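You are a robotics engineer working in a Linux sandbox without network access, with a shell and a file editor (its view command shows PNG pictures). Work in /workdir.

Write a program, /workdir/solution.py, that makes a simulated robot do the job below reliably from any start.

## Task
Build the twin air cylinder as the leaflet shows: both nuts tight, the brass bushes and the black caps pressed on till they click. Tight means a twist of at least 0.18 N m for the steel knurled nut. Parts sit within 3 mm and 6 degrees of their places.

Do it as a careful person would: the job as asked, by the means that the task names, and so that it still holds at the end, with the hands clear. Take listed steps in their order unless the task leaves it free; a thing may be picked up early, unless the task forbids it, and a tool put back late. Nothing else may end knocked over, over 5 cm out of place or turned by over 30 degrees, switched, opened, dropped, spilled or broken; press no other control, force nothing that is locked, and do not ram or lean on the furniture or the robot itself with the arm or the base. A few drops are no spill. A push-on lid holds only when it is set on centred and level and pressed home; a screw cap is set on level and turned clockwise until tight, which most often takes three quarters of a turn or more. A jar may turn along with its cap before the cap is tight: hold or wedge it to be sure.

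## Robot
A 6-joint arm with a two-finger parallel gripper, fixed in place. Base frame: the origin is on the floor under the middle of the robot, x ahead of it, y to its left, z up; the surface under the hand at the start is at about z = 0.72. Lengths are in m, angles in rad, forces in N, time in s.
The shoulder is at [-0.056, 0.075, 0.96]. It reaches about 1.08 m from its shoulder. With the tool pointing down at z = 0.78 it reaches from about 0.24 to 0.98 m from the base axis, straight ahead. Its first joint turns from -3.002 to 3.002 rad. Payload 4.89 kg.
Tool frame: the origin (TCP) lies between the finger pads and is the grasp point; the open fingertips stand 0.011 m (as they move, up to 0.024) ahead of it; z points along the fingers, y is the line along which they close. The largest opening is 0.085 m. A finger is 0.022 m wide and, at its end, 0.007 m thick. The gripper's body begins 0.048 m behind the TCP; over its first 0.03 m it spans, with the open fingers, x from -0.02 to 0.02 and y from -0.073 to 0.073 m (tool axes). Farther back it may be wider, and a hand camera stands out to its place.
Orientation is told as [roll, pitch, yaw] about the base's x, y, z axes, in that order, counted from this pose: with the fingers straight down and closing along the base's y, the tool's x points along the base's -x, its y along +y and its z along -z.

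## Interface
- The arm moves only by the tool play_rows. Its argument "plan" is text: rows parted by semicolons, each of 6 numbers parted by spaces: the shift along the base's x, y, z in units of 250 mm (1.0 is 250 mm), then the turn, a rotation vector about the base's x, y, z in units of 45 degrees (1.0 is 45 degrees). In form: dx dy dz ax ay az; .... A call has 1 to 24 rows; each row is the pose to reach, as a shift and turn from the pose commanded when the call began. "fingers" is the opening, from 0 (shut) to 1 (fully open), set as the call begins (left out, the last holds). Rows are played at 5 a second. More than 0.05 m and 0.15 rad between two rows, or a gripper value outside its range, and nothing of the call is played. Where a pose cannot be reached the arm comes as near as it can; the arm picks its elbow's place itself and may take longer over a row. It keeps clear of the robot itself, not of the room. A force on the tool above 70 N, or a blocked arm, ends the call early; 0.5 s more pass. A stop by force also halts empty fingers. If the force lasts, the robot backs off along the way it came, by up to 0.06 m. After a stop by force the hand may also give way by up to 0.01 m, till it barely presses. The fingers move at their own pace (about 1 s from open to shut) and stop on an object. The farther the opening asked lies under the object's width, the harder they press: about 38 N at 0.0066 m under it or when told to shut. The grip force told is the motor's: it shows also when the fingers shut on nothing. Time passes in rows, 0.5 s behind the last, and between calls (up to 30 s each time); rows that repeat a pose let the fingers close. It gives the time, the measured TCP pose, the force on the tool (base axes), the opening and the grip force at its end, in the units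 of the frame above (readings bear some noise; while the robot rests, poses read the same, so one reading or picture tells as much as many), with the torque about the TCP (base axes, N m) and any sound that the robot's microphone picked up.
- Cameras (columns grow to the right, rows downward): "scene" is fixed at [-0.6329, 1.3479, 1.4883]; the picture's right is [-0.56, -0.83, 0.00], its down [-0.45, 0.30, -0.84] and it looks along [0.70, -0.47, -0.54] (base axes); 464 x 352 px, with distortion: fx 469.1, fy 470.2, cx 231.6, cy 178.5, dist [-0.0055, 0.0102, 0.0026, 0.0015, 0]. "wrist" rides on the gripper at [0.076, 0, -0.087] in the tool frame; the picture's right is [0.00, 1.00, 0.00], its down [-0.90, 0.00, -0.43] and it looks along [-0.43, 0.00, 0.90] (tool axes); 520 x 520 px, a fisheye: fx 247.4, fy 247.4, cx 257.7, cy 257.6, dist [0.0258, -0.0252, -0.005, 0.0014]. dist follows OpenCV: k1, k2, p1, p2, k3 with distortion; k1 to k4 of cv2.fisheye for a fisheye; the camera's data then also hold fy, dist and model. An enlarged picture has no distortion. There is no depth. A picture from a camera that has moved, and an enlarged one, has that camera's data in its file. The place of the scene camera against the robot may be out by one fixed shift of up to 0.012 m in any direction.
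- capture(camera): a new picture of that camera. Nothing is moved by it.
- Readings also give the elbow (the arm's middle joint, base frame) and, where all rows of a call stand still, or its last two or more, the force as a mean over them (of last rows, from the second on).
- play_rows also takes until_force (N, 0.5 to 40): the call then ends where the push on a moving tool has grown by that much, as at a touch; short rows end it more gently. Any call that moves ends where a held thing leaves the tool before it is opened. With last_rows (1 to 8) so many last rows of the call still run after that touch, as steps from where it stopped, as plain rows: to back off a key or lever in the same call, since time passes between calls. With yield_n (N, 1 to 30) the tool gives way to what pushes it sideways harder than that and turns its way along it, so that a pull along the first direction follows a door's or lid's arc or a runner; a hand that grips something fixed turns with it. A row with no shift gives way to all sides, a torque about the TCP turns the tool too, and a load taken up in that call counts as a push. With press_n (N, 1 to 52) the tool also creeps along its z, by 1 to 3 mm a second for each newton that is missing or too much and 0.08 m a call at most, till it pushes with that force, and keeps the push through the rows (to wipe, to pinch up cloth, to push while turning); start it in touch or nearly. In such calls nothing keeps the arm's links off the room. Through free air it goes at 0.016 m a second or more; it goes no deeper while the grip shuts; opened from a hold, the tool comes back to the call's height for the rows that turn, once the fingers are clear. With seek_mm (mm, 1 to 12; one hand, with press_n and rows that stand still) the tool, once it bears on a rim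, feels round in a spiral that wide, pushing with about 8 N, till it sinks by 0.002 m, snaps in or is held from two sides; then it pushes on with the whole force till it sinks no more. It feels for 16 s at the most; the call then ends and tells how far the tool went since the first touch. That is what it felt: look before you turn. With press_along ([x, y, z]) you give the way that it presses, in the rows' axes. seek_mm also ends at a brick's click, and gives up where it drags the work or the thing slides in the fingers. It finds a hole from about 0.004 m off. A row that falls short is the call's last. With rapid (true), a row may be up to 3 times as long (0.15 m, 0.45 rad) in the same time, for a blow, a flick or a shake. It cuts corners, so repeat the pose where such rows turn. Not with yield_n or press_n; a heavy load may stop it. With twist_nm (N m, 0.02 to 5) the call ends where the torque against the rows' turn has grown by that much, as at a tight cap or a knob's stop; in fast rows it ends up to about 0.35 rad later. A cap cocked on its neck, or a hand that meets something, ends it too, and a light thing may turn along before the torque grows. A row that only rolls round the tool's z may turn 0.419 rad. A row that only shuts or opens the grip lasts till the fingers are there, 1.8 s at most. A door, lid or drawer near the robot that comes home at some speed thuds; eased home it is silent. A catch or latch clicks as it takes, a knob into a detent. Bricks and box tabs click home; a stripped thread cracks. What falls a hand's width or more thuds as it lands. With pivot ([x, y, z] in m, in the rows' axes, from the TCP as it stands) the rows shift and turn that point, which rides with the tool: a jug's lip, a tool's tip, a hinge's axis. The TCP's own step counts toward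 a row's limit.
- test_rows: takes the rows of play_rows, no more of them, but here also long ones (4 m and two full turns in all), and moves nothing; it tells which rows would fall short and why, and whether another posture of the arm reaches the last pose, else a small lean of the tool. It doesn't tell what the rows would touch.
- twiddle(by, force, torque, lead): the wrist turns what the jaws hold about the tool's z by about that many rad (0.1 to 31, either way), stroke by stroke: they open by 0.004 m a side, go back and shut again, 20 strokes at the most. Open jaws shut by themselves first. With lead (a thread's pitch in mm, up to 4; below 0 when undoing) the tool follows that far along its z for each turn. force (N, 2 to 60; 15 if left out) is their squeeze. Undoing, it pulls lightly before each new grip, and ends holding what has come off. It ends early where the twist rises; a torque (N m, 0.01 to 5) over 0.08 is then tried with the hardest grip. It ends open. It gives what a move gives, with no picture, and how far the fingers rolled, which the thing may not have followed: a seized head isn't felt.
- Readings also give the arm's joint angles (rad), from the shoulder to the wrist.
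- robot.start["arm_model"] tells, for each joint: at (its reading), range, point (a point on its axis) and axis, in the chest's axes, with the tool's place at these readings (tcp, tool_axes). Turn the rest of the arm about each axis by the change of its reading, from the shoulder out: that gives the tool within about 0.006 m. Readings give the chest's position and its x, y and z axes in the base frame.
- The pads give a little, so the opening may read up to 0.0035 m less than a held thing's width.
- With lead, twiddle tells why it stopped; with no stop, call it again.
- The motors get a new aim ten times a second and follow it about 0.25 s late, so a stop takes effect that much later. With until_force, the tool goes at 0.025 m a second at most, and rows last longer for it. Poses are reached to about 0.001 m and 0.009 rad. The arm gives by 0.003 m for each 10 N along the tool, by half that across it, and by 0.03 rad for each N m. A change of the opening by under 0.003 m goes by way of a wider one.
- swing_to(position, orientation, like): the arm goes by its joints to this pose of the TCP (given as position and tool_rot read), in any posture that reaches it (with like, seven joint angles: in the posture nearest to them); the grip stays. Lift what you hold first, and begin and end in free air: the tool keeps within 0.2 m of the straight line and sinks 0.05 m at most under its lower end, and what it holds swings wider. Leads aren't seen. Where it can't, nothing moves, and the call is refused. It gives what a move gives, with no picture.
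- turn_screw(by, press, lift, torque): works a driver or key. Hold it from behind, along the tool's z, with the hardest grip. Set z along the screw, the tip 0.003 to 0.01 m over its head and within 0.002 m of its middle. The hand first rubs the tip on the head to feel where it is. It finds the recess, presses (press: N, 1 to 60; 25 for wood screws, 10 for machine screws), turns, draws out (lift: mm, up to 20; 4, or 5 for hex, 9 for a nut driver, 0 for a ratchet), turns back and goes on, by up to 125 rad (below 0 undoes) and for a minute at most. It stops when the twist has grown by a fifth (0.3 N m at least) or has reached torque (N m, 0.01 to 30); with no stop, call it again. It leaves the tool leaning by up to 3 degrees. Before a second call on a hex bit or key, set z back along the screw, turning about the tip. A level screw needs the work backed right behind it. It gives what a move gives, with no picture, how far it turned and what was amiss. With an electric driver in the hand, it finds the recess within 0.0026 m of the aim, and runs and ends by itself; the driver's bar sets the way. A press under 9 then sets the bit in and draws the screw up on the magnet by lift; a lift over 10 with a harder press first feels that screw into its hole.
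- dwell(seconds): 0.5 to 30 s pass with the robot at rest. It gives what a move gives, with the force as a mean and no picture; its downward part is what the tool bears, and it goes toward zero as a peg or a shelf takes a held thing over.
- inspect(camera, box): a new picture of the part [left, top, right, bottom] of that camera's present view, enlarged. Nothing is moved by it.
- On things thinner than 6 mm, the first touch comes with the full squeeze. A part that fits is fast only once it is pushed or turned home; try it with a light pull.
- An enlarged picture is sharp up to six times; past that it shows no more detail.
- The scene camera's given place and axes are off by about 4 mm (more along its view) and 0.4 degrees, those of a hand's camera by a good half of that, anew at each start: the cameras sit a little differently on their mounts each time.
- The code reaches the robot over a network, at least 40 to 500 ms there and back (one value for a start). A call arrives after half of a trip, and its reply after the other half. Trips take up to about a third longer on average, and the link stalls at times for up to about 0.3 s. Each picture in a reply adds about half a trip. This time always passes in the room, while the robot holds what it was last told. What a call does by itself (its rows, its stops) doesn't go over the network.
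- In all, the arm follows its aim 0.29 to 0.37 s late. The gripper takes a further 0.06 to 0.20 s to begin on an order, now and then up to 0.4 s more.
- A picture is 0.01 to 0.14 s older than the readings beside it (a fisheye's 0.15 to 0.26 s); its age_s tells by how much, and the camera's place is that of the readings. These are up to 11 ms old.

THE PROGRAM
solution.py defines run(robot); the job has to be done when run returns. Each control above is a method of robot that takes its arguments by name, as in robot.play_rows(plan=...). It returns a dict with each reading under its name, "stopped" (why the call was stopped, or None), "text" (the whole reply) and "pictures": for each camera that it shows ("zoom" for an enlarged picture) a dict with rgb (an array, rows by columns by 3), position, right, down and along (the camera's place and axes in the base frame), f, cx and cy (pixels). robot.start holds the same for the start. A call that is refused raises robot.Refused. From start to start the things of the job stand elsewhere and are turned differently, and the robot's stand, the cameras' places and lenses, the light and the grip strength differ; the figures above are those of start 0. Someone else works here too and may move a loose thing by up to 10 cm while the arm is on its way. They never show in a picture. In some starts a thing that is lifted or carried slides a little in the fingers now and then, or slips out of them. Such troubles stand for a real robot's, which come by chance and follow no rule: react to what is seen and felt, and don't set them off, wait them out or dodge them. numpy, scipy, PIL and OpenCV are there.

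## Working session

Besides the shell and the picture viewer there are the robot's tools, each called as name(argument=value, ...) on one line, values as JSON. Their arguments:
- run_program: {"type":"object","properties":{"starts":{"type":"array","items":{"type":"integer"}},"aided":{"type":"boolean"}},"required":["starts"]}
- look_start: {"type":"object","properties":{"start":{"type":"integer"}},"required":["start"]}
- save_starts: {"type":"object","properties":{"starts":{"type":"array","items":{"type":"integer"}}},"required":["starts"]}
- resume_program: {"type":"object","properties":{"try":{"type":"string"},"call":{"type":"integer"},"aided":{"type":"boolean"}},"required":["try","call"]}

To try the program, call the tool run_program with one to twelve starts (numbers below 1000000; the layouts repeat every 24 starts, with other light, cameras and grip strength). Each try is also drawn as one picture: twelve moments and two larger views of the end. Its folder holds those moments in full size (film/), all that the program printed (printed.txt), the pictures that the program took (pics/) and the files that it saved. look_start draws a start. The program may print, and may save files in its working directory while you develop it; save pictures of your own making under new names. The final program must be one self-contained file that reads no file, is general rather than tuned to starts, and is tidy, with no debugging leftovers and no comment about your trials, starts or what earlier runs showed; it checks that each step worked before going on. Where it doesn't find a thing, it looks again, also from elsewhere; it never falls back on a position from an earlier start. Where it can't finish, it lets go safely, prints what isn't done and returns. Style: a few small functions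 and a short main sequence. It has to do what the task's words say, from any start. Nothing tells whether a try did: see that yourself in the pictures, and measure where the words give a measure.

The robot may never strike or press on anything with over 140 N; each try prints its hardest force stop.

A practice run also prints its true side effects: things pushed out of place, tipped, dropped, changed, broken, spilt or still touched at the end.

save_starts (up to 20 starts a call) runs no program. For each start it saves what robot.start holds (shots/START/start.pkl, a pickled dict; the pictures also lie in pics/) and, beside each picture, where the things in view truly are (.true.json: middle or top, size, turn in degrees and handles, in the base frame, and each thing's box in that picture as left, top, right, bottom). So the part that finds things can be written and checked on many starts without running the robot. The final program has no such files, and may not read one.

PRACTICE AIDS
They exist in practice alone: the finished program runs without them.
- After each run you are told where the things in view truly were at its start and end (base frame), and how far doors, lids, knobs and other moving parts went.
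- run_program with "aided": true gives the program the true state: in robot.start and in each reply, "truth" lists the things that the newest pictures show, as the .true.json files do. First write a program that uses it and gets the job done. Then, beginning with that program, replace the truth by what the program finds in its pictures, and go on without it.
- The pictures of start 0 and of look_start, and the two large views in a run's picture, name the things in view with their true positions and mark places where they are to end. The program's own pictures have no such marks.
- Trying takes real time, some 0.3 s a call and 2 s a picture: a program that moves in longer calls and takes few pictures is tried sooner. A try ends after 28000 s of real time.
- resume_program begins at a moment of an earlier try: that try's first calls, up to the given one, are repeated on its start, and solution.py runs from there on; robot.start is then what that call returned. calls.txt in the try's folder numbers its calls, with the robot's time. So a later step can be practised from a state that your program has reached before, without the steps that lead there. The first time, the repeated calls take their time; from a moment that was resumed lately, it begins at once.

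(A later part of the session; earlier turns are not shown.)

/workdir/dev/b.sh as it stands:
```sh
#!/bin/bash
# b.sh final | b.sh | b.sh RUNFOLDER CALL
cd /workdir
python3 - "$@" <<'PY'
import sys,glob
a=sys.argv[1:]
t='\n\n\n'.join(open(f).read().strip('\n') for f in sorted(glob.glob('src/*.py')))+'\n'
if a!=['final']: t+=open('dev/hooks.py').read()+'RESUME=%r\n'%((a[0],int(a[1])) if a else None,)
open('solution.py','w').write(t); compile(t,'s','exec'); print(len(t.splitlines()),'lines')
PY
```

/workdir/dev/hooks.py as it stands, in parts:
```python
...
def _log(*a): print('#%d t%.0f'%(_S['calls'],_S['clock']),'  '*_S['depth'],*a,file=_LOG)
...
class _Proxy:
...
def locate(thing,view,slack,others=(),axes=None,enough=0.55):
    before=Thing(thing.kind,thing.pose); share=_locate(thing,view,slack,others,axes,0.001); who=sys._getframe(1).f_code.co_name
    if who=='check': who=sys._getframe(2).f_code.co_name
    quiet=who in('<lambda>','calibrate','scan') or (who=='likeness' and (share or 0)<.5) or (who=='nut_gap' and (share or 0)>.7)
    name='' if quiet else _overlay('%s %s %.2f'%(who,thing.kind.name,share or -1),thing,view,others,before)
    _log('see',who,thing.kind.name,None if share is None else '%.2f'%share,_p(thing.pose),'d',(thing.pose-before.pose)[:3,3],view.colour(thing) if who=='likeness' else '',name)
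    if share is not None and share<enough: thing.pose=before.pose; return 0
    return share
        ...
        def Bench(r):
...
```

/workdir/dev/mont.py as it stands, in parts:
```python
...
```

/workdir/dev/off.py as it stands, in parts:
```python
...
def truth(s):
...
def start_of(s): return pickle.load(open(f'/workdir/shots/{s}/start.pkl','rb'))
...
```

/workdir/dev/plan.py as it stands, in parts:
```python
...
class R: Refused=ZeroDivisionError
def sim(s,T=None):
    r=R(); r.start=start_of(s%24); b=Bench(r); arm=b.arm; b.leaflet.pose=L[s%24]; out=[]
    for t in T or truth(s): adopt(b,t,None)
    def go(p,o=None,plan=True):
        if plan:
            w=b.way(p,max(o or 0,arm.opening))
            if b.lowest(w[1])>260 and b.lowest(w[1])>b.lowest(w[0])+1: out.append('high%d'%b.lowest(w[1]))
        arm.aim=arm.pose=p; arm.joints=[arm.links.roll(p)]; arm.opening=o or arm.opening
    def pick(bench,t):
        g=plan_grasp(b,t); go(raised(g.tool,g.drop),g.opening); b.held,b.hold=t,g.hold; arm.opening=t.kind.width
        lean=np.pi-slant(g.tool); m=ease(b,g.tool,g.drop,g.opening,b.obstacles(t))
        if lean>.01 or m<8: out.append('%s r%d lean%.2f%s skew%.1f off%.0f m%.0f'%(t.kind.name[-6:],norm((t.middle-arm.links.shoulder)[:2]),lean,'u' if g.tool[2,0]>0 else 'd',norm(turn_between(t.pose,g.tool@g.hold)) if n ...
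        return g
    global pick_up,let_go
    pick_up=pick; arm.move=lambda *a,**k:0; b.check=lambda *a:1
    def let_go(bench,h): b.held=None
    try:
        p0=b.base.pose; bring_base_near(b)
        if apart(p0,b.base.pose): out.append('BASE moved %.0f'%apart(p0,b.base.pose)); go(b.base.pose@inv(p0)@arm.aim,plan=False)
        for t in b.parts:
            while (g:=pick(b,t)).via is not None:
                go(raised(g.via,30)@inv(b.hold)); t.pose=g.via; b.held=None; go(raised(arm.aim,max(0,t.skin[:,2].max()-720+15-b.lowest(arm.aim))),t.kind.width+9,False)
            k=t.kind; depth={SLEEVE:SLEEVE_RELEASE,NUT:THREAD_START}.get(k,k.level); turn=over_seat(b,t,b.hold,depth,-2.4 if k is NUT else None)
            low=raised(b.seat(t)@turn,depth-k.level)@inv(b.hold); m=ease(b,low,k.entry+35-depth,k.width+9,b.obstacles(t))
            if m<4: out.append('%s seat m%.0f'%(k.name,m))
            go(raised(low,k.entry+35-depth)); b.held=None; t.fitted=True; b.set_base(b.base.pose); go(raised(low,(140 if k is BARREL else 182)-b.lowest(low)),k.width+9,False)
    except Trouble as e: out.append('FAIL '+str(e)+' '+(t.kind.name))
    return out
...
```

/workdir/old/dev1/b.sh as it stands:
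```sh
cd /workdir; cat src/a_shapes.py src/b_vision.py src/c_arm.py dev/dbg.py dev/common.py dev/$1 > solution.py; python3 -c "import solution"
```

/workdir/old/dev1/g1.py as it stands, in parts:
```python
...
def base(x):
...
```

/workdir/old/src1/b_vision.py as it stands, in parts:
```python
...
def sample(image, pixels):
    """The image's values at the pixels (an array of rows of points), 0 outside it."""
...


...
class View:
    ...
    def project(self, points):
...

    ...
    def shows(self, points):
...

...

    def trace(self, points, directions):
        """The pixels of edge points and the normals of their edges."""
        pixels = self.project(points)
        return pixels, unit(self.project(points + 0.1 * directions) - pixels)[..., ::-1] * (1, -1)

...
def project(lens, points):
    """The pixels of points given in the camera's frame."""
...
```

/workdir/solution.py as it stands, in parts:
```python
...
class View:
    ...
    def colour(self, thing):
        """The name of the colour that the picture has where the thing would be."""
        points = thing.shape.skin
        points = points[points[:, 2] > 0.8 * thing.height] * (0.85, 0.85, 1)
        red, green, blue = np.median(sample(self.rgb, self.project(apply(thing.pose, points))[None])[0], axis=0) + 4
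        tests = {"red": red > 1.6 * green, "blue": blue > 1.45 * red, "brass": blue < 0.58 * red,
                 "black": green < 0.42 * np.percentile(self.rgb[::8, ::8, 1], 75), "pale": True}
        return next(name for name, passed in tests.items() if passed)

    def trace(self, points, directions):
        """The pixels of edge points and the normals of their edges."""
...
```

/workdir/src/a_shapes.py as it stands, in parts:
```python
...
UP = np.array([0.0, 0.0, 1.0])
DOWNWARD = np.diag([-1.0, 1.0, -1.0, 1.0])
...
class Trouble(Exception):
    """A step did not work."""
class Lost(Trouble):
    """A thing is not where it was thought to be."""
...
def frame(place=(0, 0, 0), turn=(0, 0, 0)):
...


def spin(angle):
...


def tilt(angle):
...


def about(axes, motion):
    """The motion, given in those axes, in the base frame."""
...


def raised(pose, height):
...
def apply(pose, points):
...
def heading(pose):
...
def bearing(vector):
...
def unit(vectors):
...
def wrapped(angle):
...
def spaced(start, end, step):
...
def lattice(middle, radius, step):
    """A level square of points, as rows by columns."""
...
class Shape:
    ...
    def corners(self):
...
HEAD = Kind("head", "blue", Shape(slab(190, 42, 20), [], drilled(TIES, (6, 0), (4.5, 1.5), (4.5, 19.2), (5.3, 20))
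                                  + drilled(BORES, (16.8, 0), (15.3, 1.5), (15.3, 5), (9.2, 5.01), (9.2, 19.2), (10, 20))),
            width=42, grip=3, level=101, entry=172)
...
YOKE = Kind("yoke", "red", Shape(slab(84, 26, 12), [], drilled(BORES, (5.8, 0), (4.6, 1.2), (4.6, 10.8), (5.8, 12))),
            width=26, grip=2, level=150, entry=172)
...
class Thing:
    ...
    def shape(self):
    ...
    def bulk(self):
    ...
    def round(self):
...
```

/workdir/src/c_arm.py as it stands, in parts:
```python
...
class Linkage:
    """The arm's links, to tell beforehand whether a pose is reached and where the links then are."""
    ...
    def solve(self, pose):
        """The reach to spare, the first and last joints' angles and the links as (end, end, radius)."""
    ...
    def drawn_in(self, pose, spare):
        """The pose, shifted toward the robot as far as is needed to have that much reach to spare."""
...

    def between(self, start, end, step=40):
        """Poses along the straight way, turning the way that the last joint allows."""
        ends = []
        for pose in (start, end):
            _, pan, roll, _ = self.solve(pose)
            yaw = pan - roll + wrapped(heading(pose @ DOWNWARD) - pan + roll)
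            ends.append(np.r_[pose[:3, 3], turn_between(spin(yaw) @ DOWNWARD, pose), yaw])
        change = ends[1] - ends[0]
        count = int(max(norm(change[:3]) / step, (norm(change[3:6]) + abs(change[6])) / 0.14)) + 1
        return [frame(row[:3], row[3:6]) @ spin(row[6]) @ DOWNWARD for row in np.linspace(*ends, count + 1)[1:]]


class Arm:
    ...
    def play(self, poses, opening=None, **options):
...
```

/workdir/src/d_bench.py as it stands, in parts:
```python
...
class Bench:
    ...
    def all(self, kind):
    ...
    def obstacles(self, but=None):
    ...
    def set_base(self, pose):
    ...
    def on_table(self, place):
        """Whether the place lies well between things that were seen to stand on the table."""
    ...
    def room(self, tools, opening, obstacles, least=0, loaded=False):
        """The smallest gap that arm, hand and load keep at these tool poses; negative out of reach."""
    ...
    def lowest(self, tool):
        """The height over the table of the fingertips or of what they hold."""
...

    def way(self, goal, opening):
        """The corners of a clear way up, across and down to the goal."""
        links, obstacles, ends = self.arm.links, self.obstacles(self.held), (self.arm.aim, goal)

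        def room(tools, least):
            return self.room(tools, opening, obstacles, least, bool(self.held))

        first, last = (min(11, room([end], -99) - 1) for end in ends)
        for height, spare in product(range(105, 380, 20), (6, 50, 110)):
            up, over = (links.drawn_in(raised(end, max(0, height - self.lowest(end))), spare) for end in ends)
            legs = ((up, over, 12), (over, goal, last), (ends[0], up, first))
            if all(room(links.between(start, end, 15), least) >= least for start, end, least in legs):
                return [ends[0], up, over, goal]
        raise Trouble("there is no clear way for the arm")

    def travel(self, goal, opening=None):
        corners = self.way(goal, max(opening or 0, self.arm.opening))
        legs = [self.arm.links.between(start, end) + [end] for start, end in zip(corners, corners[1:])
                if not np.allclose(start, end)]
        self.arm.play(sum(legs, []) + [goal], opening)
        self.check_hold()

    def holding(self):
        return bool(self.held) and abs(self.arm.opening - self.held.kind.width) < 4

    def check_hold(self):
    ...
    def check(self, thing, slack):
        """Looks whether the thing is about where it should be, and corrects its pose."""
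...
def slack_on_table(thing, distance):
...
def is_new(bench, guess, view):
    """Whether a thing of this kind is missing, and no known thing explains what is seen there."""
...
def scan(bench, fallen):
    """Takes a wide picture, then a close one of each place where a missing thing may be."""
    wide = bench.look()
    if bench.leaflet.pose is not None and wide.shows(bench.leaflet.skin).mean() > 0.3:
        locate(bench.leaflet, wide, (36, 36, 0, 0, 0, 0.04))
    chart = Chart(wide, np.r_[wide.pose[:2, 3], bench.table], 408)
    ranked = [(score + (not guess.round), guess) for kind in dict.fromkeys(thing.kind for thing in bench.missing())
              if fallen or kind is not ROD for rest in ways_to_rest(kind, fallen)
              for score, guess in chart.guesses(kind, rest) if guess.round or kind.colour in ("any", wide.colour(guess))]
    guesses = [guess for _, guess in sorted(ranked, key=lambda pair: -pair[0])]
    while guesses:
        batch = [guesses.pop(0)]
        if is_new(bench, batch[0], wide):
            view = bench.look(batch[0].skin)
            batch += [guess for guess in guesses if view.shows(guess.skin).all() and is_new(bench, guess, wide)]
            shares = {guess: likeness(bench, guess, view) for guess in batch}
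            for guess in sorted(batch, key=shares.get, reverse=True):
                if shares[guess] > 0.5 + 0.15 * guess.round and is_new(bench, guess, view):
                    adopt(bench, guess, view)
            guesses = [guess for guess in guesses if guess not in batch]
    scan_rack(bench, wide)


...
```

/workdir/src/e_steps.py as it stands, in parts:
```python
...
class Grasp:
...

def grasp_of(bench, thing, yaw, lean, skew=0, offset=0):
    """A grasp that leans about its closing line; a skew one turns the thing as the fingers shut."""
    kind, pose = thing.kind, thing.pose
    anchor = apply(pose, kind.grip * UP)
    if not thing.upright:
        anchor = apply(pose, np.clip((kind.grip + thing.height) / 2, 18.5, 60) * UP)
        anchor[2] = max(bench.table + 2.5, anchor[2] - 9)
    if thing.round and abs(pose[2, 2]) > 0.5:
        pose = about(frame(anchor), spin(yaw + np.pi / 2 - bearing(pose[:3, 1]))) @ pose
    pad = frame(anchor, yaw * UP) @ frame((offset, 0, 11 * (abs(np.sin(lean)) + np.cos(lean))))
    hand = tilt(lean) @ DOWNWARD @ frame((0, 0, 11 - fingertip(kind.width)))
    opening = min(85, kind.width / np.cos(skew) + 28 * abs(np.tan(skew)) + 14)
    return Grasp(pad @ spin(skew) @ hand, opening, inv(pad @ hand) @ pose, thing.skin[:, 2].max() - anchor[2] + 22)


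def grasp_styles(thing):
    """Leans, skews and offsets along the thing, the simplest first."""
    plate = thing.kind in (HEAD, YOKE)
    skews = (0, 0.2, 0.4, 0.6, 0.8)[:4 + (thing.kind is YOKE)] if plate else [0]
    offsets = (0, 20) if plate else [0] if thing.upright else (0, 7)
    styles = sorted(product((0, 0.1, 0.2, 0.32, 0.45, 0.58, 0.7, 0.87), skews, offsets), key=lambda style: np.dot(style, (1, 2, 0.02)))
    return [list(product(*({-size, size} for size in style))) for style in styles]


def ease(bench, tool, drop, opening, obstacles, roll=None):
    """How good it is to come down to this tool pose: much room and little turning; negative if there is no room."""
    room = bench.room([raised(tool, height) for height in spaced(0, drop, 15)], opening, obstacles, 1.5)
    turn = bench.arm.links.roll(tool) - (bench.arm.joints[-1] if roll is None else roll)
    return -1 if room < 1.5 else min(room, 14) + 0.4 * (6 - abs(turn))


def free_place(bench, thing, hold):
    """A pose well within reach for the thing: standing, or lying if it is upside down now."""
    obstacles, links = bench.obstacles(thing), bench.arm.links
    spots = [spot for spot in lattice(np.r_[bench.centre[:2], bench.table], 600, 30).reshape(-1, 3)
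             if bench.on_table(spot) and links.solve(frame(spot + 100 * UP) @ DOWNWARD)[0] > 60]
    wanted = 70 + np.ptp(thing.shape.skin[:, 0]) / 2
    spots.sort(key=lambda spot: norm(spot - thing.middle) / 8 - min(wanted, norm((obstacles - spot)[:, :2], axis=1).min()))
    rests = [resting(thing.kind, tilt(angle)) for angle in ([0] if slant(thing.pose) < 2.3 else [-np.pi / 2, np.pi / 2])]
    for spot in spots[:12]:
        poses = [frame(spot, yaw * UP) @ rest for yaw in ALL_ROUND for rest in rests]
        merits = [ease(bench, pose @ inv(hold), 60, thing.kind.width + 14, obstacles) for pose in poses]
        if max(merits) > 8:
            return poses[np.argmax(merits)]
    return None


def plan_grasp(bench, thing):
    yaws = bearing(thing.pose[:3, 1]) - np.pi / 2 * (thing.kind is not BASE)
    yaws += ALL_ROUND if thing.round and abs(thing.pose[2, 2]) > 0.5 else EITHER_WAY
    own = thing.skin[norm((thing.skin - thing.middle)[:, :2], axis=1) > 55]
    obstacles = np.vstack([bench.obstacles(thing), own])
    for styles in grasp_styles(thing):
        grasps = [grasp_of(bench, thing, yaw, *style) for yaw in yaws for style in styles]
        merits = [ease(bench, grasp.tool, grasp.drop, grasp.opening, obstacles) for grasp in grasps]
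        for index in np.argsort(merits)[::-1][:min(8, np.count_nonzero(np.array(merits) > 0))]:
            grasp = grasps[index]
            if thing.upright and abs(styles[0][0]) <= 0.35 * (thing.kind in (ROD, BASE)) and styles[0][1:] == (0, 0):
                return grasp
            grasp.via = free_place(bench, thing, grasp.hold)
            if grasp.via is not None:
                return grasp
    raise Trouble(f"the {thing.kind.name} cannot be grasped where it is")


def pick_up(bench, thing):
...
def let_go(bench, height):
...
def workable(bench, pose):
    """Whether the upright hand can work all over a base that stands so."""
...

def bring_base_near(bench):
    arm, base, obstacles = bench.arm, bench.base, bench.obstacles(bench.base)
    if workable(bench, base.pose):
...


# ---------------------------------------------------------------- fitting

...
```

```bash
cd /workdir && cat > /tmp/p1.py <<'EOF'
__name__='x'
exec(open('/workdir/dev/plan.py').read())
_way=Bench.way
def way(self,goal,opening):
    try: return _way(self,goal,opening)
    except Trouble:
        ob=self.obstacles(self.held); ld=bool(self.held)
        print('from',self.arm.aim[:3,3],self.arm.aim[:3,2],'to',goal[:3,3],goal[:3,2],'held',self.held and self.held.kind.name,'leaf',self.leaflet.pose[:3,3], 'base',self.base.pose[:3,3])
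        for e in (self.arm.aim,goal): print(self.room([e],opening,ob,-99,ld),self.arm.links.solve(e)[:3],[round(self.room([raised(e,h)],opening,ob,-99,ld),1) for h in range(0,200,10)])
        for h in (185,265):
            up,over=(self.arm.links.drawn_in(raised(e,max(0,h-self.lowest(e))),50) for e in (self.arm.aim,goal))
            for a,b in ((self.arm.aim,up),(up,over),(over,goal)): print(h,[round(self.room([p],opening,ob,-99,ld)) for p in self.arm.links.between(a,b,15)])
        raise
Bench.way=way
for s in (20,22): print(sim(s))
EOF
python3 /tmp/p1.py 2>&1 | sed 's/np.float64//g'
```

```text
from [755.08 375.97 930.  ] [ 0.  0. -1.] to [728.06 274.07 780.07] [ 0.36  0.25 -0.9 ] held None leaf [931.45 534.24 720.  ] base [771.09 396.46 720.  ]
25.824408996141617 ((105.81823213328732), (0.3254701913007551), (-1.1056997953345948)) [(25.8), (30.0), (30.0), (30.0), (30.0), (30.0), (30.0), (30.0), (30.0), (30.0), (30.0), (30.0), (30.0), (30.0), (30.0), (30.0), (30.0), (30.0), (30.0), (30.0)]
9.843766007926206 ((303.9239871976208), (0.1355535957035843), (-0.4251220209486876)) [(9.8), (6.3), (2.1), (1.3), (2.1), (3.5), (2.0), (1.7), (4.6), (10.4), (12.8), (20.2), (27.6), (30.0), (30.0), (30.0), (30.0), (30.0), (30.0), (30.0)]
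185 [28]
185 [27, 27, 29, 30, 30, 30, 30, 30, 30, 30]
185 [30, 30, 21, 11, 8, 1, 1, 1, 2, 5, 10]
265 [30, 30, 30, 30, 30, 30]
265 [30, 30, 30, 30, 30, 30, 30, 30, 30, 30]
265 [30, 30, 30, 30, 30, 30, 30, 25, 14, 11, 2, 3, 1, 1, 4, 10]
['BASE moved 72', 'nut r1025 lean0.58d skew0.0 off0 m16', 'FAIL there is no clear way for the arm yoke']
from [597.63 535.61 930.  ] [ 0.  0. -1.] to [717.83 565.48 787.22] [ 0.01 -0.2  -0.98] held None leaf [768.6 766.9 720. ] base [597.63 535.61 720.  ]
30.0 ((136.1971632283727), (0.6060266760491926), (0.9027326488882286)) [(30.0), (30.0), (30.0), (30.0), (30.0), (30.0), (30.0), (30.0), (30.0), (30.0), (30.0), (30.0), (30.0), (30.0), (30.0), (30.0), (30.0), (30.0), (30.0), (30.0)]
8.324135897311765 ((26.029438286357276), (0.6031180459126618), (2.112958428806827)) [(8.3), (8.2), (8.3), (9.1), (9.1), (14.5), (16.9), (17.0), (18.8), (24.9), (30.0), (30.0), (30.0), -99, -99, -99, -99, -99, -99, -99]
185 [30]
185 [30, 30, 30, 28, 25, 22, 21, 20, 20, 22, 25]
185 [18, 17, 17, 6, 6, -2, 1, 1, 1, 5, 8]
265 [30, 30, 30, 30, 30, 30]
265 [30, 30, 30, 30, 30, 30, 30, 30, 30, 30, 30]
265 [30, 30, 30, 30, 30, 26, 18, 17, 18, 7, 6, -2, 1, 1, 1, 5, 8]
['on rod r901 lean0.10d skew0.0 off0 m16', 'head r949 lean0.32d skew0.4 off0 m16', 'FAIL there is no clear way for the arm nut']
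```

```bash
cd /workdir && cat > /tmp/p2.py <<'EOF'
__name__='x'
exec(open('/workdir/dev/plan.py').read())
r=R(); r.start=start_of(17); b=Bench(r); Lk=b.arm.links
print(vars(Lk))
for s in range(24):
    r.start=start_of(s); k=Linkage(r.start); T=truth(s)
    far=sorted([(round(norm((t.middle-k.shoulder)[:2])),t.kind.name[-6:],round(abs(np.degrees(wrapped(2*(heading(t.pose)-bearing(t.middle-k.shoulder)))/2))) if not t.round else '') for t in T],key=lambda x:x[0])
    print(s,k.shoulder,round(k.upper+k.fore),far[0],far[-3:])
for lean in (0,.1,.2,.32,.45,.58,.7,.87,1.0,1.15):
    row=[]
    for az in (0,.3,.5,.65,.8,1,1.3,1.57):
      for sg in (1,-1)[:1+(az>0)]:
        best=max(rr for rr in range(800,1300,2) if Lk.solve(frame((Lk.shoulder[0]+rr,Lk.shoulder[1],738),sg*az*UP)@tilt(-lean)@DOWNWARD@frame((0,0,-11)))[0]>4 or rr==800)
        row.append(best)
    print(lean,row)
EOF
python3 /tmp/p2.py 2>&1 | sed 's/np.float64//g'
```

```text
{'shoulder': array([ 60.,   0., 960.]), 'upper': (425.00955312905234), 'fore': (391.981869854639), 'side': (133.99918), 'wrist': (100.04715999999993), 'hand': (242.11724999999998)}
0 [ 60.   -0.1 959.9] 817 (578, 'barrel', '') [(877, 'base', 70), (904, 'cap', ''), (930, 'yoke', 61)]
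1 [ 60.    0.2 960. ] 817 (471, 'sleeve', '') [(914, 'yoke', 30), (932, 'bush', ''), (945, 'sleeve', '')]
2 [ 60.1   0.1 960.2] 817 (614, 'bush', '') [(841, 'nut', ''), (879, 'yoke', 86), (907, 'head', 12)]
3 [ 59.8  -0.1 960. ] 817 (507, 'sleeve', '') [(874, 'barrel', ''), (957, 'head', 21), (1028, 'cap', '')]
4 [ 59.9   0.  960. ] 817 (591, 'head', 70) [(873, 'sleeve', ''), (924, 'cap', ''), (955, 'nut', '')]
5 [ 60.    0.2 960.1] 817 (702, 'base', 64) [(911, 'on rod', ''), (974, 'sleeve', ''), (1038, 'head', 49)]
6 [ 60.1  -0.1 959.9] 817 (441, 'sleeve', '') [(853, 'cap', ''), (860, 'head', 34), (861, 'nut', '')]
7 [ 60.2   0.1 960. ] 817 (528, 'barrel', '') [(875, 'nut', ''), (887, 'sleeve', ''), (1021, 'yoke', 25)]
8 [ 59.9   0.2 960. ] 817 (528, 'barrel', '') [(866, 'bush', ''), (900, 'barrel', ''), (963, 'bush', '')]
9 [ 59.9   0.  960.1] 817 (542, 'cap', '') [(853, 'rack', 63), (870, 'on rod', ''), (923, 'head', 14)]
10 [ 60.1   0.  959.8] 817 (595, 'base', 42) [(922, 'sleeve', ''), (930, 'nut', ''), (948, 'head', 60)]
11 [ 60.1  -0.1 960.1] 817 (705, 'base', 78) [(893, 'head', 10), (910, 'cap', ''), (1003, 'nut', '')]
12 [ 60.1   0.1 960.1] 817 (551, 'nut', '') [(902, 'sleeve', ''), (913, 'cap', ''), (958, 'nut', '')]
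13 [ 60.   -0.1 960.1] 817 (520, 'yoke', 68) [(907, 'head', 46), (912, 'barrel', ''), (969, 'barrel', '')]
14 [ 59.9   0.  960. ] 817 (638, 'base', 69) [(913, 'barrel', ''), (1004, 'yoke', 84), (1014, 'head', 54)]
15 [ 60.   -0.2 959.9] 817 (530, 'base', 8) [(902, 'on rod', ''), (903, 'nut', ''), (918, 'bush', '')]
16 [ 60.1  -0.2 960.1] 817 (506, 'bush', '') [(836, 'cap', ''), (887, 'cap', ''), (911, 'yoke', 4)]
17 [ 60.   0. 960.] 817 (590, 'nut', '') [(971, 'bush', ''), (1049, 'head', 71), (1055, 'cap', '')]
18 [ 60.    0.1 960. ] 817 (594, 'barrel', '') [(891, 'rack', 74), (902, 'on rod', ''), (903, 'nut', '')]
19 [ 60.   -0.2 959.9] 817 (420, 'bush', '') [(853, 'rack', 63), (860, 'barrel', ''), (870, 'on rod', '')]
20 [ 60.   0. 960.] 817 (537, 'nut', '') [(886, 'base', 23), (906, 'sleeve', ''), (1025, 'nut', '')]
21 [ 59.9   0.  960.1] 817 (568, 'cap', '') [(860, 'cap', ''), (871, 'barrel', ''), (933, 'head', 65)]
22 [ 60.    0.  959.9] 817 (579, 'yoke', 81) [(902, 'on rod', ''), (949, 'head', 89), (966, 'cap', '')]
23 [ 60.   -0.1 960. ] 817 (487, 'head', 88) [(774, 'cap', ''), (817, 'sleeve', ''), (870, 'barrel', '')]
0 [922, 922, 922, 922, 922, 922, 922, 922, 922, 922, 922, 922, 922, 922, 922]
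0.1 [946, 946, 946, 944, 944, 942, 942, 938, 938, 934, 934, 928, 928, 920, 920]
0.2 [970, 968, 968, 964, 964, 960, 960, 956, 954, 948, 948, 934, 934, 920, 920]
0.32 [996, 994, 992, 988, 986, 982, 980, 974, 972, 962, 960, 940, 940, 918, 918]
0.45 [1022, 1018, 1016, 1010, 1008, 1002, 1000, 992, 988, 976, 972, 946, 944, 914, 916]
0.58 [1042, 1038, 1036, 1030, 1024, 1020, 1014, 1008, 1002, 988, 982, 950, 948, 910, 912]
0.7 [1056, 1052, 1048, 1042, 1036, 1032, 1024, 1018, 1010, 996, 988, 952, 948, 904, 906]
0.87 [1070, 1064, 1060, 1054, 1044, 1042, 1030, 1028, 1014, 1004, 990, 952, 948, 894, 900]
1.0 [1072, 1066, 1060, 1054, 1044, 1042, 1028, 1028, 1010, 1006, 984, 952, 944, 882, 892]
1.15 [1068, 1060, 1054, 1046, 1036, 1032, 1018, 1020, 998, 1000, 970, 948, 934, 864, 884]
```

```bash
cd /workdir && awk '/STEP fit head/,/STEP fit nut/' runs/016_start19/log.txt | cut -c1-190; grep -o "size[^]]*]" shots/17/pics/*scene*.true.json | head -1
```

```text
#197 t360  == STEP fit head cpu81
#197 t360  > fit head
#197 t360    > pick_up head
#197 t360      > plan_grasp head
#197 t360        grasp [599.4 596.6 745. ] tilt[0. 0.] yaw0.0 open56 via None
#198 t364      . play 13 {'fingers': 0.659} [599.1 596.8 782.9] j1.44 F [0.69, 0.21, -0.86] Tz -0.01 w56.6  
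#199 t364      see pick_up head 0.90 [599.6 597.5 719.9] tilt[0. 0.] yaw135.5 d [0.2 0.9 0. ]  f064
#200 t366      . swin 1  [599.  597.2 769.2] j1.44 F [0.0, 0.6, -0.8] Tz -0.02 w56.6  
#201 t368      . play 3  [599.1 597.2 769.3] j1.44 F [0.17, 0.02, -0.14] Tz 0.01 w56.6  
#202 t370      . play 5 {'until_force': 7} [599.8 597.6 745. ] j1.44 F [0.0, 0.2, -0.2] Tz -0.01 w56.6  
#203 t372      . play 1 {'fingers': 0.0} [599.7 597.5 745.2] j1.44 F [0.04, -0.01, 0.38] Tz 0.02 w41.8  
#203 t372      grasp [599.4 596.6 745. ] tilt[0. 0.] yaw0.0 open56 via None
#204 t373    . play 3  [599.5 597.1 784.1] j1.44 F [-0.1, 0.1, -4.2] Tz -0.02 w41.8  
#204 t373    > line_up head 101
#205 t378      . play 17  [291.7 619.5 952. ] j0.34 F [-0.5, -0.16, -3.73] Tz 0.01 w41.8  
#205 t378      > check_assembly
#206 t378        see check_assembly base 0.82 [290.3 618.  719.9] tilt[0. 0.] yaw38.2 d [-0.2 -0.3  0. ]  f065
#206 t378      > measure_hold
#207 t378        see measure_hold head 0.82 [291.8 619.5 926.5] tilt[-0. -4.] yaw-142.0 d [ 0.   0.1 -0.2]  f066
#207 t378        hold [  0.1   0.  -25.5] tilt[-3. -6.] yaw179.7
#208 t380      . play 2  [289.7 619.  925.7] j0.34 F [0.7, 0.5, -4.9] Tz 0.01 w41.8  
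#209 t382      . swin 1  [290.2 618.1 921.1] j0.34 F [-0.2, -0.3, -3.4] Tz -0.01 w41.8  
#209 t382    > sink head 101
#210 t387      . play 24 {'press_n': 8} [290.3 618.2 846.3] j0.34 F [0.09, 0.09, -3.24] Tz 0.03 w41.8  
#211 t389      . play 2 {'press_n': 8} [290.3 618.1 846.3] j0.34 F [-0.24, -1.33, 3.92] Tz -0.03 w41.8  
#211 t389    > let_go 182
#212 t391      . play 1 {'fingers': 0.6} [290.3 618.1 846.4] j0.34 F [0.05, -0.04, -0.2] Tz -0.01 w50.7  
#213 t393      . play 6  [289.7 617.8 926.7] j0.34 F [0.1, -0.7, 0.3] Tz -0.04 w50.7  
#213 t393    > check_seated head 101
#214 t394      . play 1  [289.8 617.8 926.7] j0.34 F [-0.01, 0.02, -0.31] Tz 0.0 w50.7  
#215 t394      see check_seated head 0.84 [290.  618.  820.7] tilt[0. 0.] yaw38.0 d [-0.3  0.  -0.2]  f067
#215 t394  == STEP fit nut cpu83
size": [0.19, 0.076, 0.13]
```

```bash
cd /workdir && cat > /tmp/p3.py <<'EOF'
__name__='x'
exec(open('/workdir/dev/plan.py').read())
for s,K in ((17,HEAD),(5,HEAD),(14,HEAD),(14,YOKE),(22,HEAD)):
  r=R(); r.start=start_of(s); b=Bench(r); Lk=b.arm.links
  t=[t for t in truth(s) if t.kind is K][0]
  print(s,K.name)
  for roll in (0,.1,.2):
   for skew in (0,.2,.4,.6,.7,.8):
    row=[]
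    for off in (0,12,25,60):
        best=(-999,0)
        for lean,a,c,d,e in product((0,.1,.2,.32,.45,.58,.7,.8,.87,.95),(1,-1),(1,-1),(1,-1),(1,-1)):
            g=grasp_of(b,t,heading(t.pose),a*lean,c*skew,d*off)
            tool=about(t.pose@frame(10*UP),frame(turn=(e*roll,0,0)))@g.tool
            best=max(best,(round(Lk.solve(tool)[0]),lean))
        row.append(best)
    if max(row)[0]>-5 and row[0][0]<40: print('  roll',roll,'skew',skew,row)
EOF
python3 /tmp/p3.py 2>&1 | sed 's/np.float64//g'
```

```text
17 head
  roll 0 skew 0.6 [(-1, 0.95), (2, 0.95), (5, 0.95), (12, 0.95)]
  roll 0 skew 0.7 [(8, 0.95), (11, 0.95), (14, 0.95), (21, 0.95)]
  roll 0 skew 0.8 [(15, 0.95), (18, 0.95), (21, 0.95), (29, 0.95)]
  roll 0.1 skew 0.4 [(-12, 0.87), (-9, 0.87), (-6, 0.87), (0, 0.87)]
  roll 0.1 skew 0.6 [(6, 0.87), (8, 0.87), (11, 0.87), (19, 0.87)]
  roll 0.1 skew 0.7 [(13, 0.87), (16, 0.87), (19, 0.87), (26, 0.87)]
  roll 0.1 skew 0.8 [(19, 0.87), (22, 0.87), (25, 0.87), (33, 0.87)]
  roll 0.2 skew 0.4 [(-3, 0.8), (0, 0.8), (2, 0.8), (9, 0.8)]
  roll 0.2 skew 0.6 [(12, 0.8), (15, 0.8), (18, 0.8), (25, 0.8)]
  roll 0.2 skew 0.7 [(18, 0.8), (21, 0.8), (24, 0.8), (32, 0.8)]
  roll 0.2 skew 0.8 [(22, 0.8), (26, 0.8), (29, 0.8), (37, 0.8)]
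5 head
  roll 0 skew 0 [(-10, 0.95), (-3, 0.95), (4, 0.95), (24, 0.95)]
  roll 0 skew 0.2 [(10, 0.95), (17, 0.95), (24, 0.95), (44, 0.95)]
  roll 0 skew 0.4 [(25, 0.95), (32, 0.95), (40, 0.95), (61, 0.95)]
  roll 0 skew 0.6 [(35, 0.95), (43, 0.95), (51, 0.95), (72, 0.95)]
  roll 0 skew 0.7 [(38, 0.95), (45, 0.95), (54, 0.95), (75, 0.95)]
  roll 0 skew 0.8 [(39, 0.95), (46, 0.95), (55, 0.95), (77, 0.95)]
  roll 0.1 skew 0 [(-1, 0.87), (6, 0.87), (13, 0.95), (33, 0.87)]
  roll 0.1 skew 0.2 [(16, 0.95), (24, 0.87), (31, 0.95), (52, 0.87)]
  roll 0.1 skew 0.4 [(30, 0.87), (37, 0.95), (45, 0.87), (66, 0.87)]
  roll 0.1 skew 0.6 [(37, 0.95), (45, 0.95), (53, 0.95), (75, 0.87)]
  roll 0.1 skew 0.7 [(39, 0.95), (47, 0.95), (55, 0.95), (77, 0.95)]
  roll 0.1 skew 0.8 [(39, 0.95), (47, 0.95), (55, 0.95), (78, 0.95)]
  roll 0.2 skew 0 [(7, 0.87), (15, 0.87), (22, 0.87), (42, 0.87)]
  roll 0.2 skew 0.2 [(23, 0.87), (30, 0.87), (38, 0.87), (59, 0.87)]
  roll 0.2 skew 0.4 [(34, 0.87), (41, 0.87), (49, 0.87), (71, 0.8)]
  roll 0.2 skew 0.6 [(39, 0.87), (47, 0.87), (55, 0.87), (77, 0.87)]
  roll 0.2 skew 0.8 [(39, 0.87), (47, 0.87), (56, 0.87), (78, 0.87)]
14 head
  roll 0 skew 0 [(2, 0.95), (8, 0.95), (14, 0.95), (30, 0.95)]
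  roll 0 skew 0.2 [(25, 0.95), (31, 0.95), (37, 0.95), (54, 0.95)]
  roll 0.1 skew 0 [(12, 0.95), (18, 0.95), (24, 0.95), (40, 0.95)]
  roll 0.1 skew 0.2 [(32, 0.87), (38, 0.95), (45, 0.87), (62, 0.87)]
  roll 0.2 skew 0 [(22, 0.87), (28, 0.87), (35, 0.8), (51, 0.87)]
14 yoke
  roll 0 skew 0.4 [(-3, 0.95), (-3, 0.95), (-2, 0.95), (-3, 0.95)]
  roll 0 skew 0.6 [(23, 0.95), (23, 0.95), (23, 0.95), (21, 0.95)]
  roll 0 skew 0.7 [(34, 0.95), (34, 0.95), (34, 0.95), (32, 0.95)]
  roll 0.1 skew 0.4 [(8, 0.87), (8, 0.87), (8, 0.87), (7, 0.87)]
  roll 0.1 skew 0.6 [(31, 0.87), (31, 0.87), (31, 0.87), (29, 0.87)]
  roll 0.2 skew 0.4 [(19, 0.8), (19, 0.8), (19, 0.8), (18, 0.8)]
  roll 0.2 skew 0.6 [(39, 0.8), (39, 0.8), (39, 0.8), (38, 0.8)]
22 head
  roll 0 skew 0.2 [(-4, 0.7), (-3, 0.7), (-1, 0.7), (4, 0.87)]
  roll 0 skew 0.4 [(32, 0.95), (34, 0.95), (37, 0.95), (42, 0.95)]
  roll 0.1 skew 0 [(3, 0.1), (3, 0.1), (3, 0.1), (3, 0.2)]
  roll 0.1 skew 0.2 [(16, 0.58), (17, 0.58), (19, 0.58), (23, 0.7)]
  roll 0.2 skew 0 [(27, 0.1), (27, 0.1), (27, 0.2), (27, 0.2)]
  roll 0.2 skew 0.2 [(37, 0.45), (39, 0.45), (40, 0.45), (43, 0.58)]
```

```bash
cd /workdir && python3 - <<'EOF'
p='/workdir/src/c_arm.py'; t=open(p).read()
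t=t.replace('''    def between(self, start, end, step=40):''','''    def climb(self, pose, height):
        """Poses from this one upward, along the edge of the reach where need be."""
        return [pose] + [self.drawn_in(raised(pose, rise), 5) for rise in spaced(0, max(0, height), 32)[1:]]

    def through(self, corners, step=40):
        return [pose for start, end in zip(corners, corners[1:]) if not np.allclose(start, end)
                for pose in self.between(start, end, step)]

    def between(self, start, end, step=40):''')
open(p,'w').write(t)
p='/workdir/src/d_bench.py'; t=open(p).read()
a=t.index('    def way(self'); b=t.index('    def holding(self')
t=t[:a]+'''    def way(self, goal, opening):
        """The three legs of a clear way: up, across and down to the goal."""
        links, obstacles, ends = self.arm.links, self.obstacles(self.held), (self.arm.aim, goal)

        def room(tools, least):
            return self.room(tools, opening, obstacles, least, bool(self.held))

        first, last = (room([end], -99) - 1 for end in ends)
        for wanted, height, spare in product((11, 5, 0.5), range(105, 380, 20), (6, 50, 110)):
            up, down = (links.climb(end, height - self.lowest(end)) for end in ends)
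            across = [up[-1], links.drawn_in(up[-1], spare), links.drawn_in(down[-1], spare), down[-1]]
            legs = ((across, wanted), (down, min(wanted, last)), (up, min(wanted, first)))
            if all(room(links.through(leg, 16), least) >= least for leg, least in legs):
                return up, across, down[::-1]
        raise Trouble("there is no clear way for the arm")

    def travel(self, goal, opening=None):
        legs = self.way(goal, max(opening or 0, self.arm.opening))
        self.arm.play([pose for leg in legs for pose in self.arm.links.through(leg) + leg[-1:]], opening)
        self.check_hold()

'''+t[b:]
open(p,'w').write(t)
p='/workdir/src/e_steps.py'; t=open(p).read()
t=t.replace('''def grasp_of(bench, thing, yaw, lean, skew=0, offset=0):
    """A grasp that leans about its closing line; a skew one turns the thing as the fingers shut."""''','''def grasp_of(bench, thing, yaw, lean, skew=0, cant=0, offset=0):
    """A grasp that leans about its closing line; a skew or canted one turns the thing as the fingers shut."""''')
t=t.replace('''    pad = frame(anchor, yaw * UP) @ frame((offset, 0, 11 * (abs(np.sin(lean)) + np.cos(lean))))
''','''    rise = 11 * (abs(np.sin(lean)) + np.cos(lean)) + (kind.width / 2 + 8) * abs(cant)
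    pad = frame(anchor, yaw * UP) @ frame((offset, 0, rise))
''')
t=t.replace('''    return Grasp(pad @ spin(skew) @ hand, opening,''','''    tool = pad @ frame(turn=(cant, 0, 0)) @ spin(skew) @ hand
    return Grasp(tool, opening,''')
a=t.index('def grasp_styles'); b=t.index('def free_place')
t=t[:a]+'''def grasp_styles(thing):
    """Leans, skews, cants and offsets along the thing, the simplest first."""
    plate = thing.kind in (HEAD, YOKE)
    skews = (0, 0.2, 0.4, 0.6, 0.8)[:4 + (thing.kind is YOKE)] if plate else [0]
    styles = product((0, 0.1, 0.2, 0.32, 0.45, 0.58, 0.7, 0.8, 0.9), skews, (0, 0.1, 0.2) if plate else [0],
                     [0] if thing.upright else (0, 7))
    return [list(product(*({-size, size} for size in style)))
            for style in sorted(styles, key=lambda style: np.dot(style, (1, 2, 8, 0.02)))]


def ease(bench, tool, drop, opening, obstacles, roll=None):
    """How good it is to come down to this tool pose: much room and little turning; negative if there is no room."""
    links, over = bench.arm.links, raised(tool, drop)
    way = links.through([tool] + links.climb(over, bench.table + 200 - over[2, 3]), 16)
    room = bench.room([tool] + way, opening, obstacles, 1.5)
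    turn = links.roll(tool) - (bench.arm.joints[-1] if roll is None else roll)
    return -1 if room < 1.5 else min(room, 14) + 0.4 * (6 - abs(turn))


'''+t[b:]
t=t.replace("styles[0][1:] == (0, 0):","not any(styles[0][1:]):")
open(p,'w').write(t)
p='/workdir/dev/plan.py'; t=open(p).read()
t=t.replace("if b.lowest(w[1])>260 and b.lowest(w[1])>b.lowest(w[0])+1: out.append('high%d'%b.lowest(w[1]))","""if b.lowest(w[1][0])>260 and len(w[0])>1: out.append('high%d'%b.lowest(w[1][0]))
            m=b.room([q for l in w for q in arm.links.through(l,16)],max(o or 0,arm.opening),b.obstacles(b.held),-99,bool(b.held))
            if m<8: out.append('way%.0f'%m)""")
open(p,'w').write(t)
EOF
(python3 dev/plan.py 0 1 2 3 4 5 6 7 8 9 10 11 > /tmp/a.txt &  python3 dev/plan.py 12 13 14 15 16 17 18 19 20 21 22 23 > /tmp/b.txt; wait); cat /tmp/a.txt /tmp/b.txt
python3 dev/mont.py /tmp/m.png 4 0.5 runs/016_start6/f0{11,13,23,09,26,02,14,15}.jpg
```

```text
0 14s BASE moved 25; yoke r930 lean0.32d skew0.0 off0 m5; cap r904 lean0.10d skew0.0 off0 m16
1 16s BASE moved 25; sleeve r944 lean0.20d skew0.0 off0 m16; bush r932 lean0.10u skew0.0 off0 m16
2 15s bush r717 lean0.10u skew0.0 off0 m5
3 16s head r956 lean0.20d skew0.0 off0 m16; cap r1028 lean0.58d skew0.0 off1 m16
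4 17s BASE moved 35; nut r954 lean0.20u skew0.0 off0 m16; way2; bush r816 lean0.10d skew0.0 off0 m4; cap r924 lean0.10d skew0.0 off0 m16
5 19s on rod r911 lean0.10d skew0.0 off0 m16; on rod r907 lean0.10d skew0.0 off0 m16; sleeve r974 lean0.32d skew0.0 off0 m16; head r1038 lean0.80u skew0.2 off1 m16
6 11s bush r515 lean0.00d skew0.0 off0 m8
7 15s bush r823 lean0.00d skew0.0 off0 m6; yoke r1020 lean0.58u skew0.0 off0 m16
8 13s bush r963 lean0.20u skew0.0 off0 m16
9 15s head r922 lean0.10d skew0.0 off0 m16; bush r729 lean0.00d skew0.0 off0 m4
10 18s sleeve r922 lean0.10d skew0.0 off0 m16; head r947 lean0.32d skew0.0 off0 m16; nut r930 lean0.10d skew0.0 off0 m16; bush r713 lean0.10u skew0.0 off0 m7; yoke r922 lean0.10u skew0.0 off0 m16
11 15s nut r1003 lean0.45d skew0.0 off0 m16
12 16s base r891 lean0.00d skew0.0 off0 m5; BASE moved 42; sleeve r901 lean0.32d skew0.0 off0 m8; sleeve r852 lean0.00d skew0.0 off0 m7; nut r957 lean0.20u skew0.0 off0 m16
13 20s barrel r912 lean0.10d skew0.0 off0 m16; barrel r969 lean0.32d skew0.0 off0 m16; bush r668 lean0.10d skew0.0 off0 m9
14 20s barrel r913 lean0.10d skew0.0 off0 m16; head r1014 lean0.70d skew0.2 off1 m16; yoke r1004 lean0.70d skew0.6 off0 m16
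15 11s on rod r901 lean0.10u skew0.0 off0 m16
16 12s 
17 34s head r1049 lean0.86u skew0.6 off1 m16; bush r970 lean0.32d skew0.0 off0 m16; cap r1054 lean0.70d skew0.0 off1 m16
18 11s on rod r901 lean0.10d skew0.0 off0 m16
19 10s 
20 25s BASE moved 72; nut r1025 lean0.58d skew0.0 off0 m16; way7; yoke r747 lean0.32d skew0.8 off0 m5; way3
21 12s head r933 lean0.20d skew0.0 off0 m16; way7; cap r567 lean0.10u skew0.0 off0 m4
22 17s on rod r901 lean0.10d skew0.0 off0 m16; head r949 lean0.32d skew0.4 off0 m16; nut r865 lean0.20d skew0.0 off0 m8; cap r965 lean0.20u skew0.0 off0 m16
23 12s 
```

View /tmp/m.png

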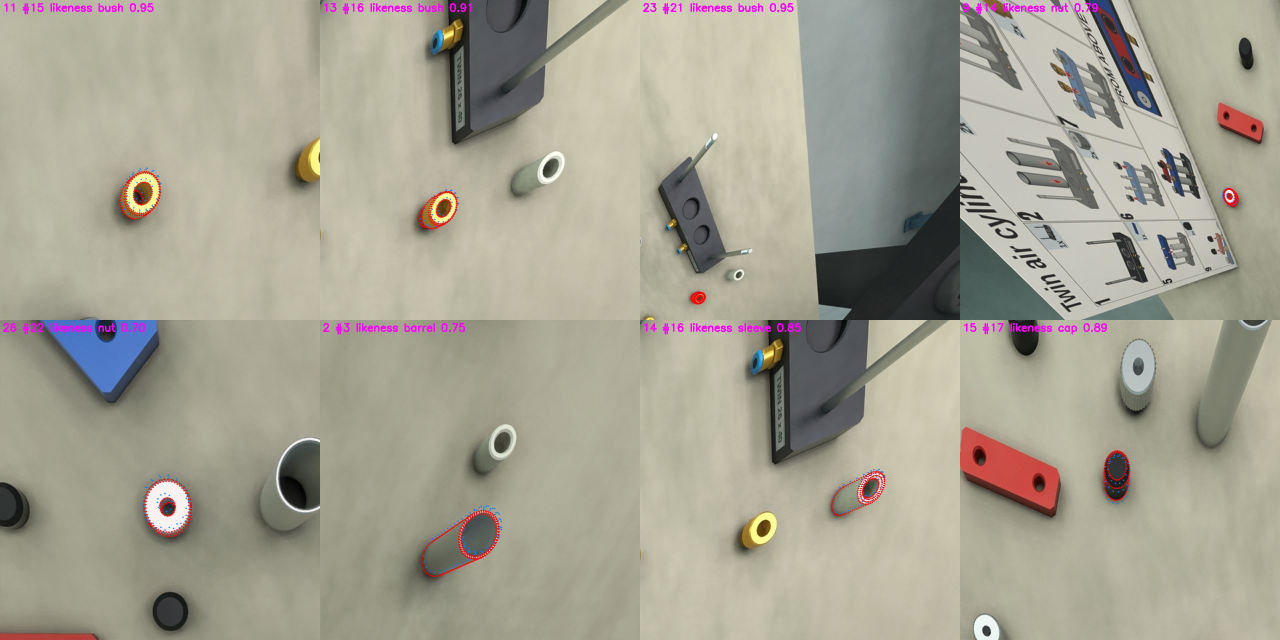

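```bash
cd /workdir && python3 - <<'EOF'
p='/workdir/src/b_vision.py'; t=open(p).read()
a=t.index('        points = thing.shape.skin\n'); b=t.index('    def trace')
t=t[:a]+'''        points = thing.shape.skin
        points = points[points[:, 2] > 0.5 * thing.height] * (0.8, 0.8, 1)
        red, green, blue = sample(self.rgb, self.project(apply(thing.pose, points))[None])[0].T + 4
        tests = {"red": red > 1.7 * green, "blue": blue > 1.45 * red, "brass": blue < 0.62 * red,
                 "black": green < 0.42 * np.percentile(self.rgb[::8, ::8, 1], 75)}
        return next((name for name, passed in tests.items() if passed.mean() > 0.5), "pale")

'''+t[b:]
open(p,'w').write(t)
p='/workdir/src/d_bench.py'; t=open(p).read()
t=t.replace("batch += [guess for guess in guesses if view.shows(guess.skin).all() and is_new(bench, guess, wide)]",
"""batch += [guess for guess in guesses
                      if batch[0].round and view.shows(guess.skin).all() and is_new(bench, guess, wide)]""")
open(p,'w').write(t)
p='/workdir/src/e_steps.py'; t=open(p).read()
a=t.index('def bring_base_near'); b=t.index('# ---------------------------------------------------------------- fitting')
t=t[:a]+'''def base_shift(bench):
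    """A short shift that takes the base to a roomy place within reach, and how high to carry it there."""
    base, obstacles = bench.base, bench.obstacles(bench.base)

    def gap(shift):
        return base.bulk.gap(apply(inv(frame(shift) @ base.pose), obstacles)).min()

    for shift in sorted(lattice((0, 0, 0), 192, 12).reshape(-1, 3), key=lambda shift: norm(shift) / 2 - min(45, gap(shift))):
        if gap(shift) > 8 and bench.on_table(base.middle + shift) and workable(bench, frame(shift - 8 * unit(shift)) @ base.pose):
            for height in (4, 40):
                if min(gap(part + height * UP) for part in spaced(0.2 * shift, shift, 10)) > 8:
                    return shift, height
    raise Trouble("there is no free place within reach for the base")


def bring_base_near(bench):
    arm, base = bench.arm, bench.base
    if workable(bench, base.pose):
        return
    shift, height = base_shift(bench)
    grasp = pick_up(bench, base)
    low = arm.pose
    arm.play(arm.links.through([low, raised(low, height), raised(frame(shift) @ low, height), frame(shift) @ low], 4))
    bench.set_base(frame(shift) @ base.pose)
    let_go(bench, grasp.drop + 10)
    if not bench.check(base, slack_on_table(base, 8)):
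        raise Lost(base)


'''+t[b:]
open(p,'w').write(t)
p='/workdir/dev/plan.py'; t=open(p).read()
t=t.replace("arm.move=lambda","arm.play=arm.move=lambda")
open(p,'w').write(t)
p='/workdir/dev/hooks.py'; t=open(p).read()
t=t.replace("    if share is not None and share<enough","""    if who in('likeness','pick_up') and (share or 0)>.55:
        P=thing.shape.skin; _S.setdefault('col',[]).append((who,thing.kind.name,share,thing.pose,name,sample(view.rgb,view.project(apply(thing.pose,P*(.8,.8,1)))[None])[0],np.percentile(view.rgb[::8,::8],(50,75),axis=(0,1)))); pickle.dump(_S['col'],open('col.pkl','wb'))
    if share is not None and share<enough""")
t=t.replace("    _log('see',who,","    if who!='likeness' or (share or 0)>.5: _log('see',who,")
open(p,'w').write(t)
EOF
python3 dev/plan.py 0 1 4 12 20; dev/b.sh
```

```text
0 16s BASE moved 25; yoke r930 lean0.32d skew0.0 off0 m5; cap r904 lean0.10d skew0.0 off0 m16
1 17s BASE moved 31; sleeve r944 lean0.20u skew0.0 off0 m16; bush r932 lean0.10u skew0.0 off0 m16
4 20s BASE moved 42; nut r954 lean0.20d skew0.0 off0 m16; cap r924 lean0.10d skew0.0 off0 m16
12 19s base r891 lean0.00d skew0.0 off0 m5; BASE moved 42; sleeve r901 lean0.32d skew0.0 off0 m8; sleeve r852 lean0.00d skew0.0 off0 m7; nut r957 lean0.20u skew0.0 off0 m16
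20 23s BASE moved 90; nut r1025 lean0.58d skew0.0 off0 m16; way2; yoke r747 lean0.20u skew0.0 off0 m4; way2; cap r662 lean0.10u skew0.0 off0 m10
1417 lines
```

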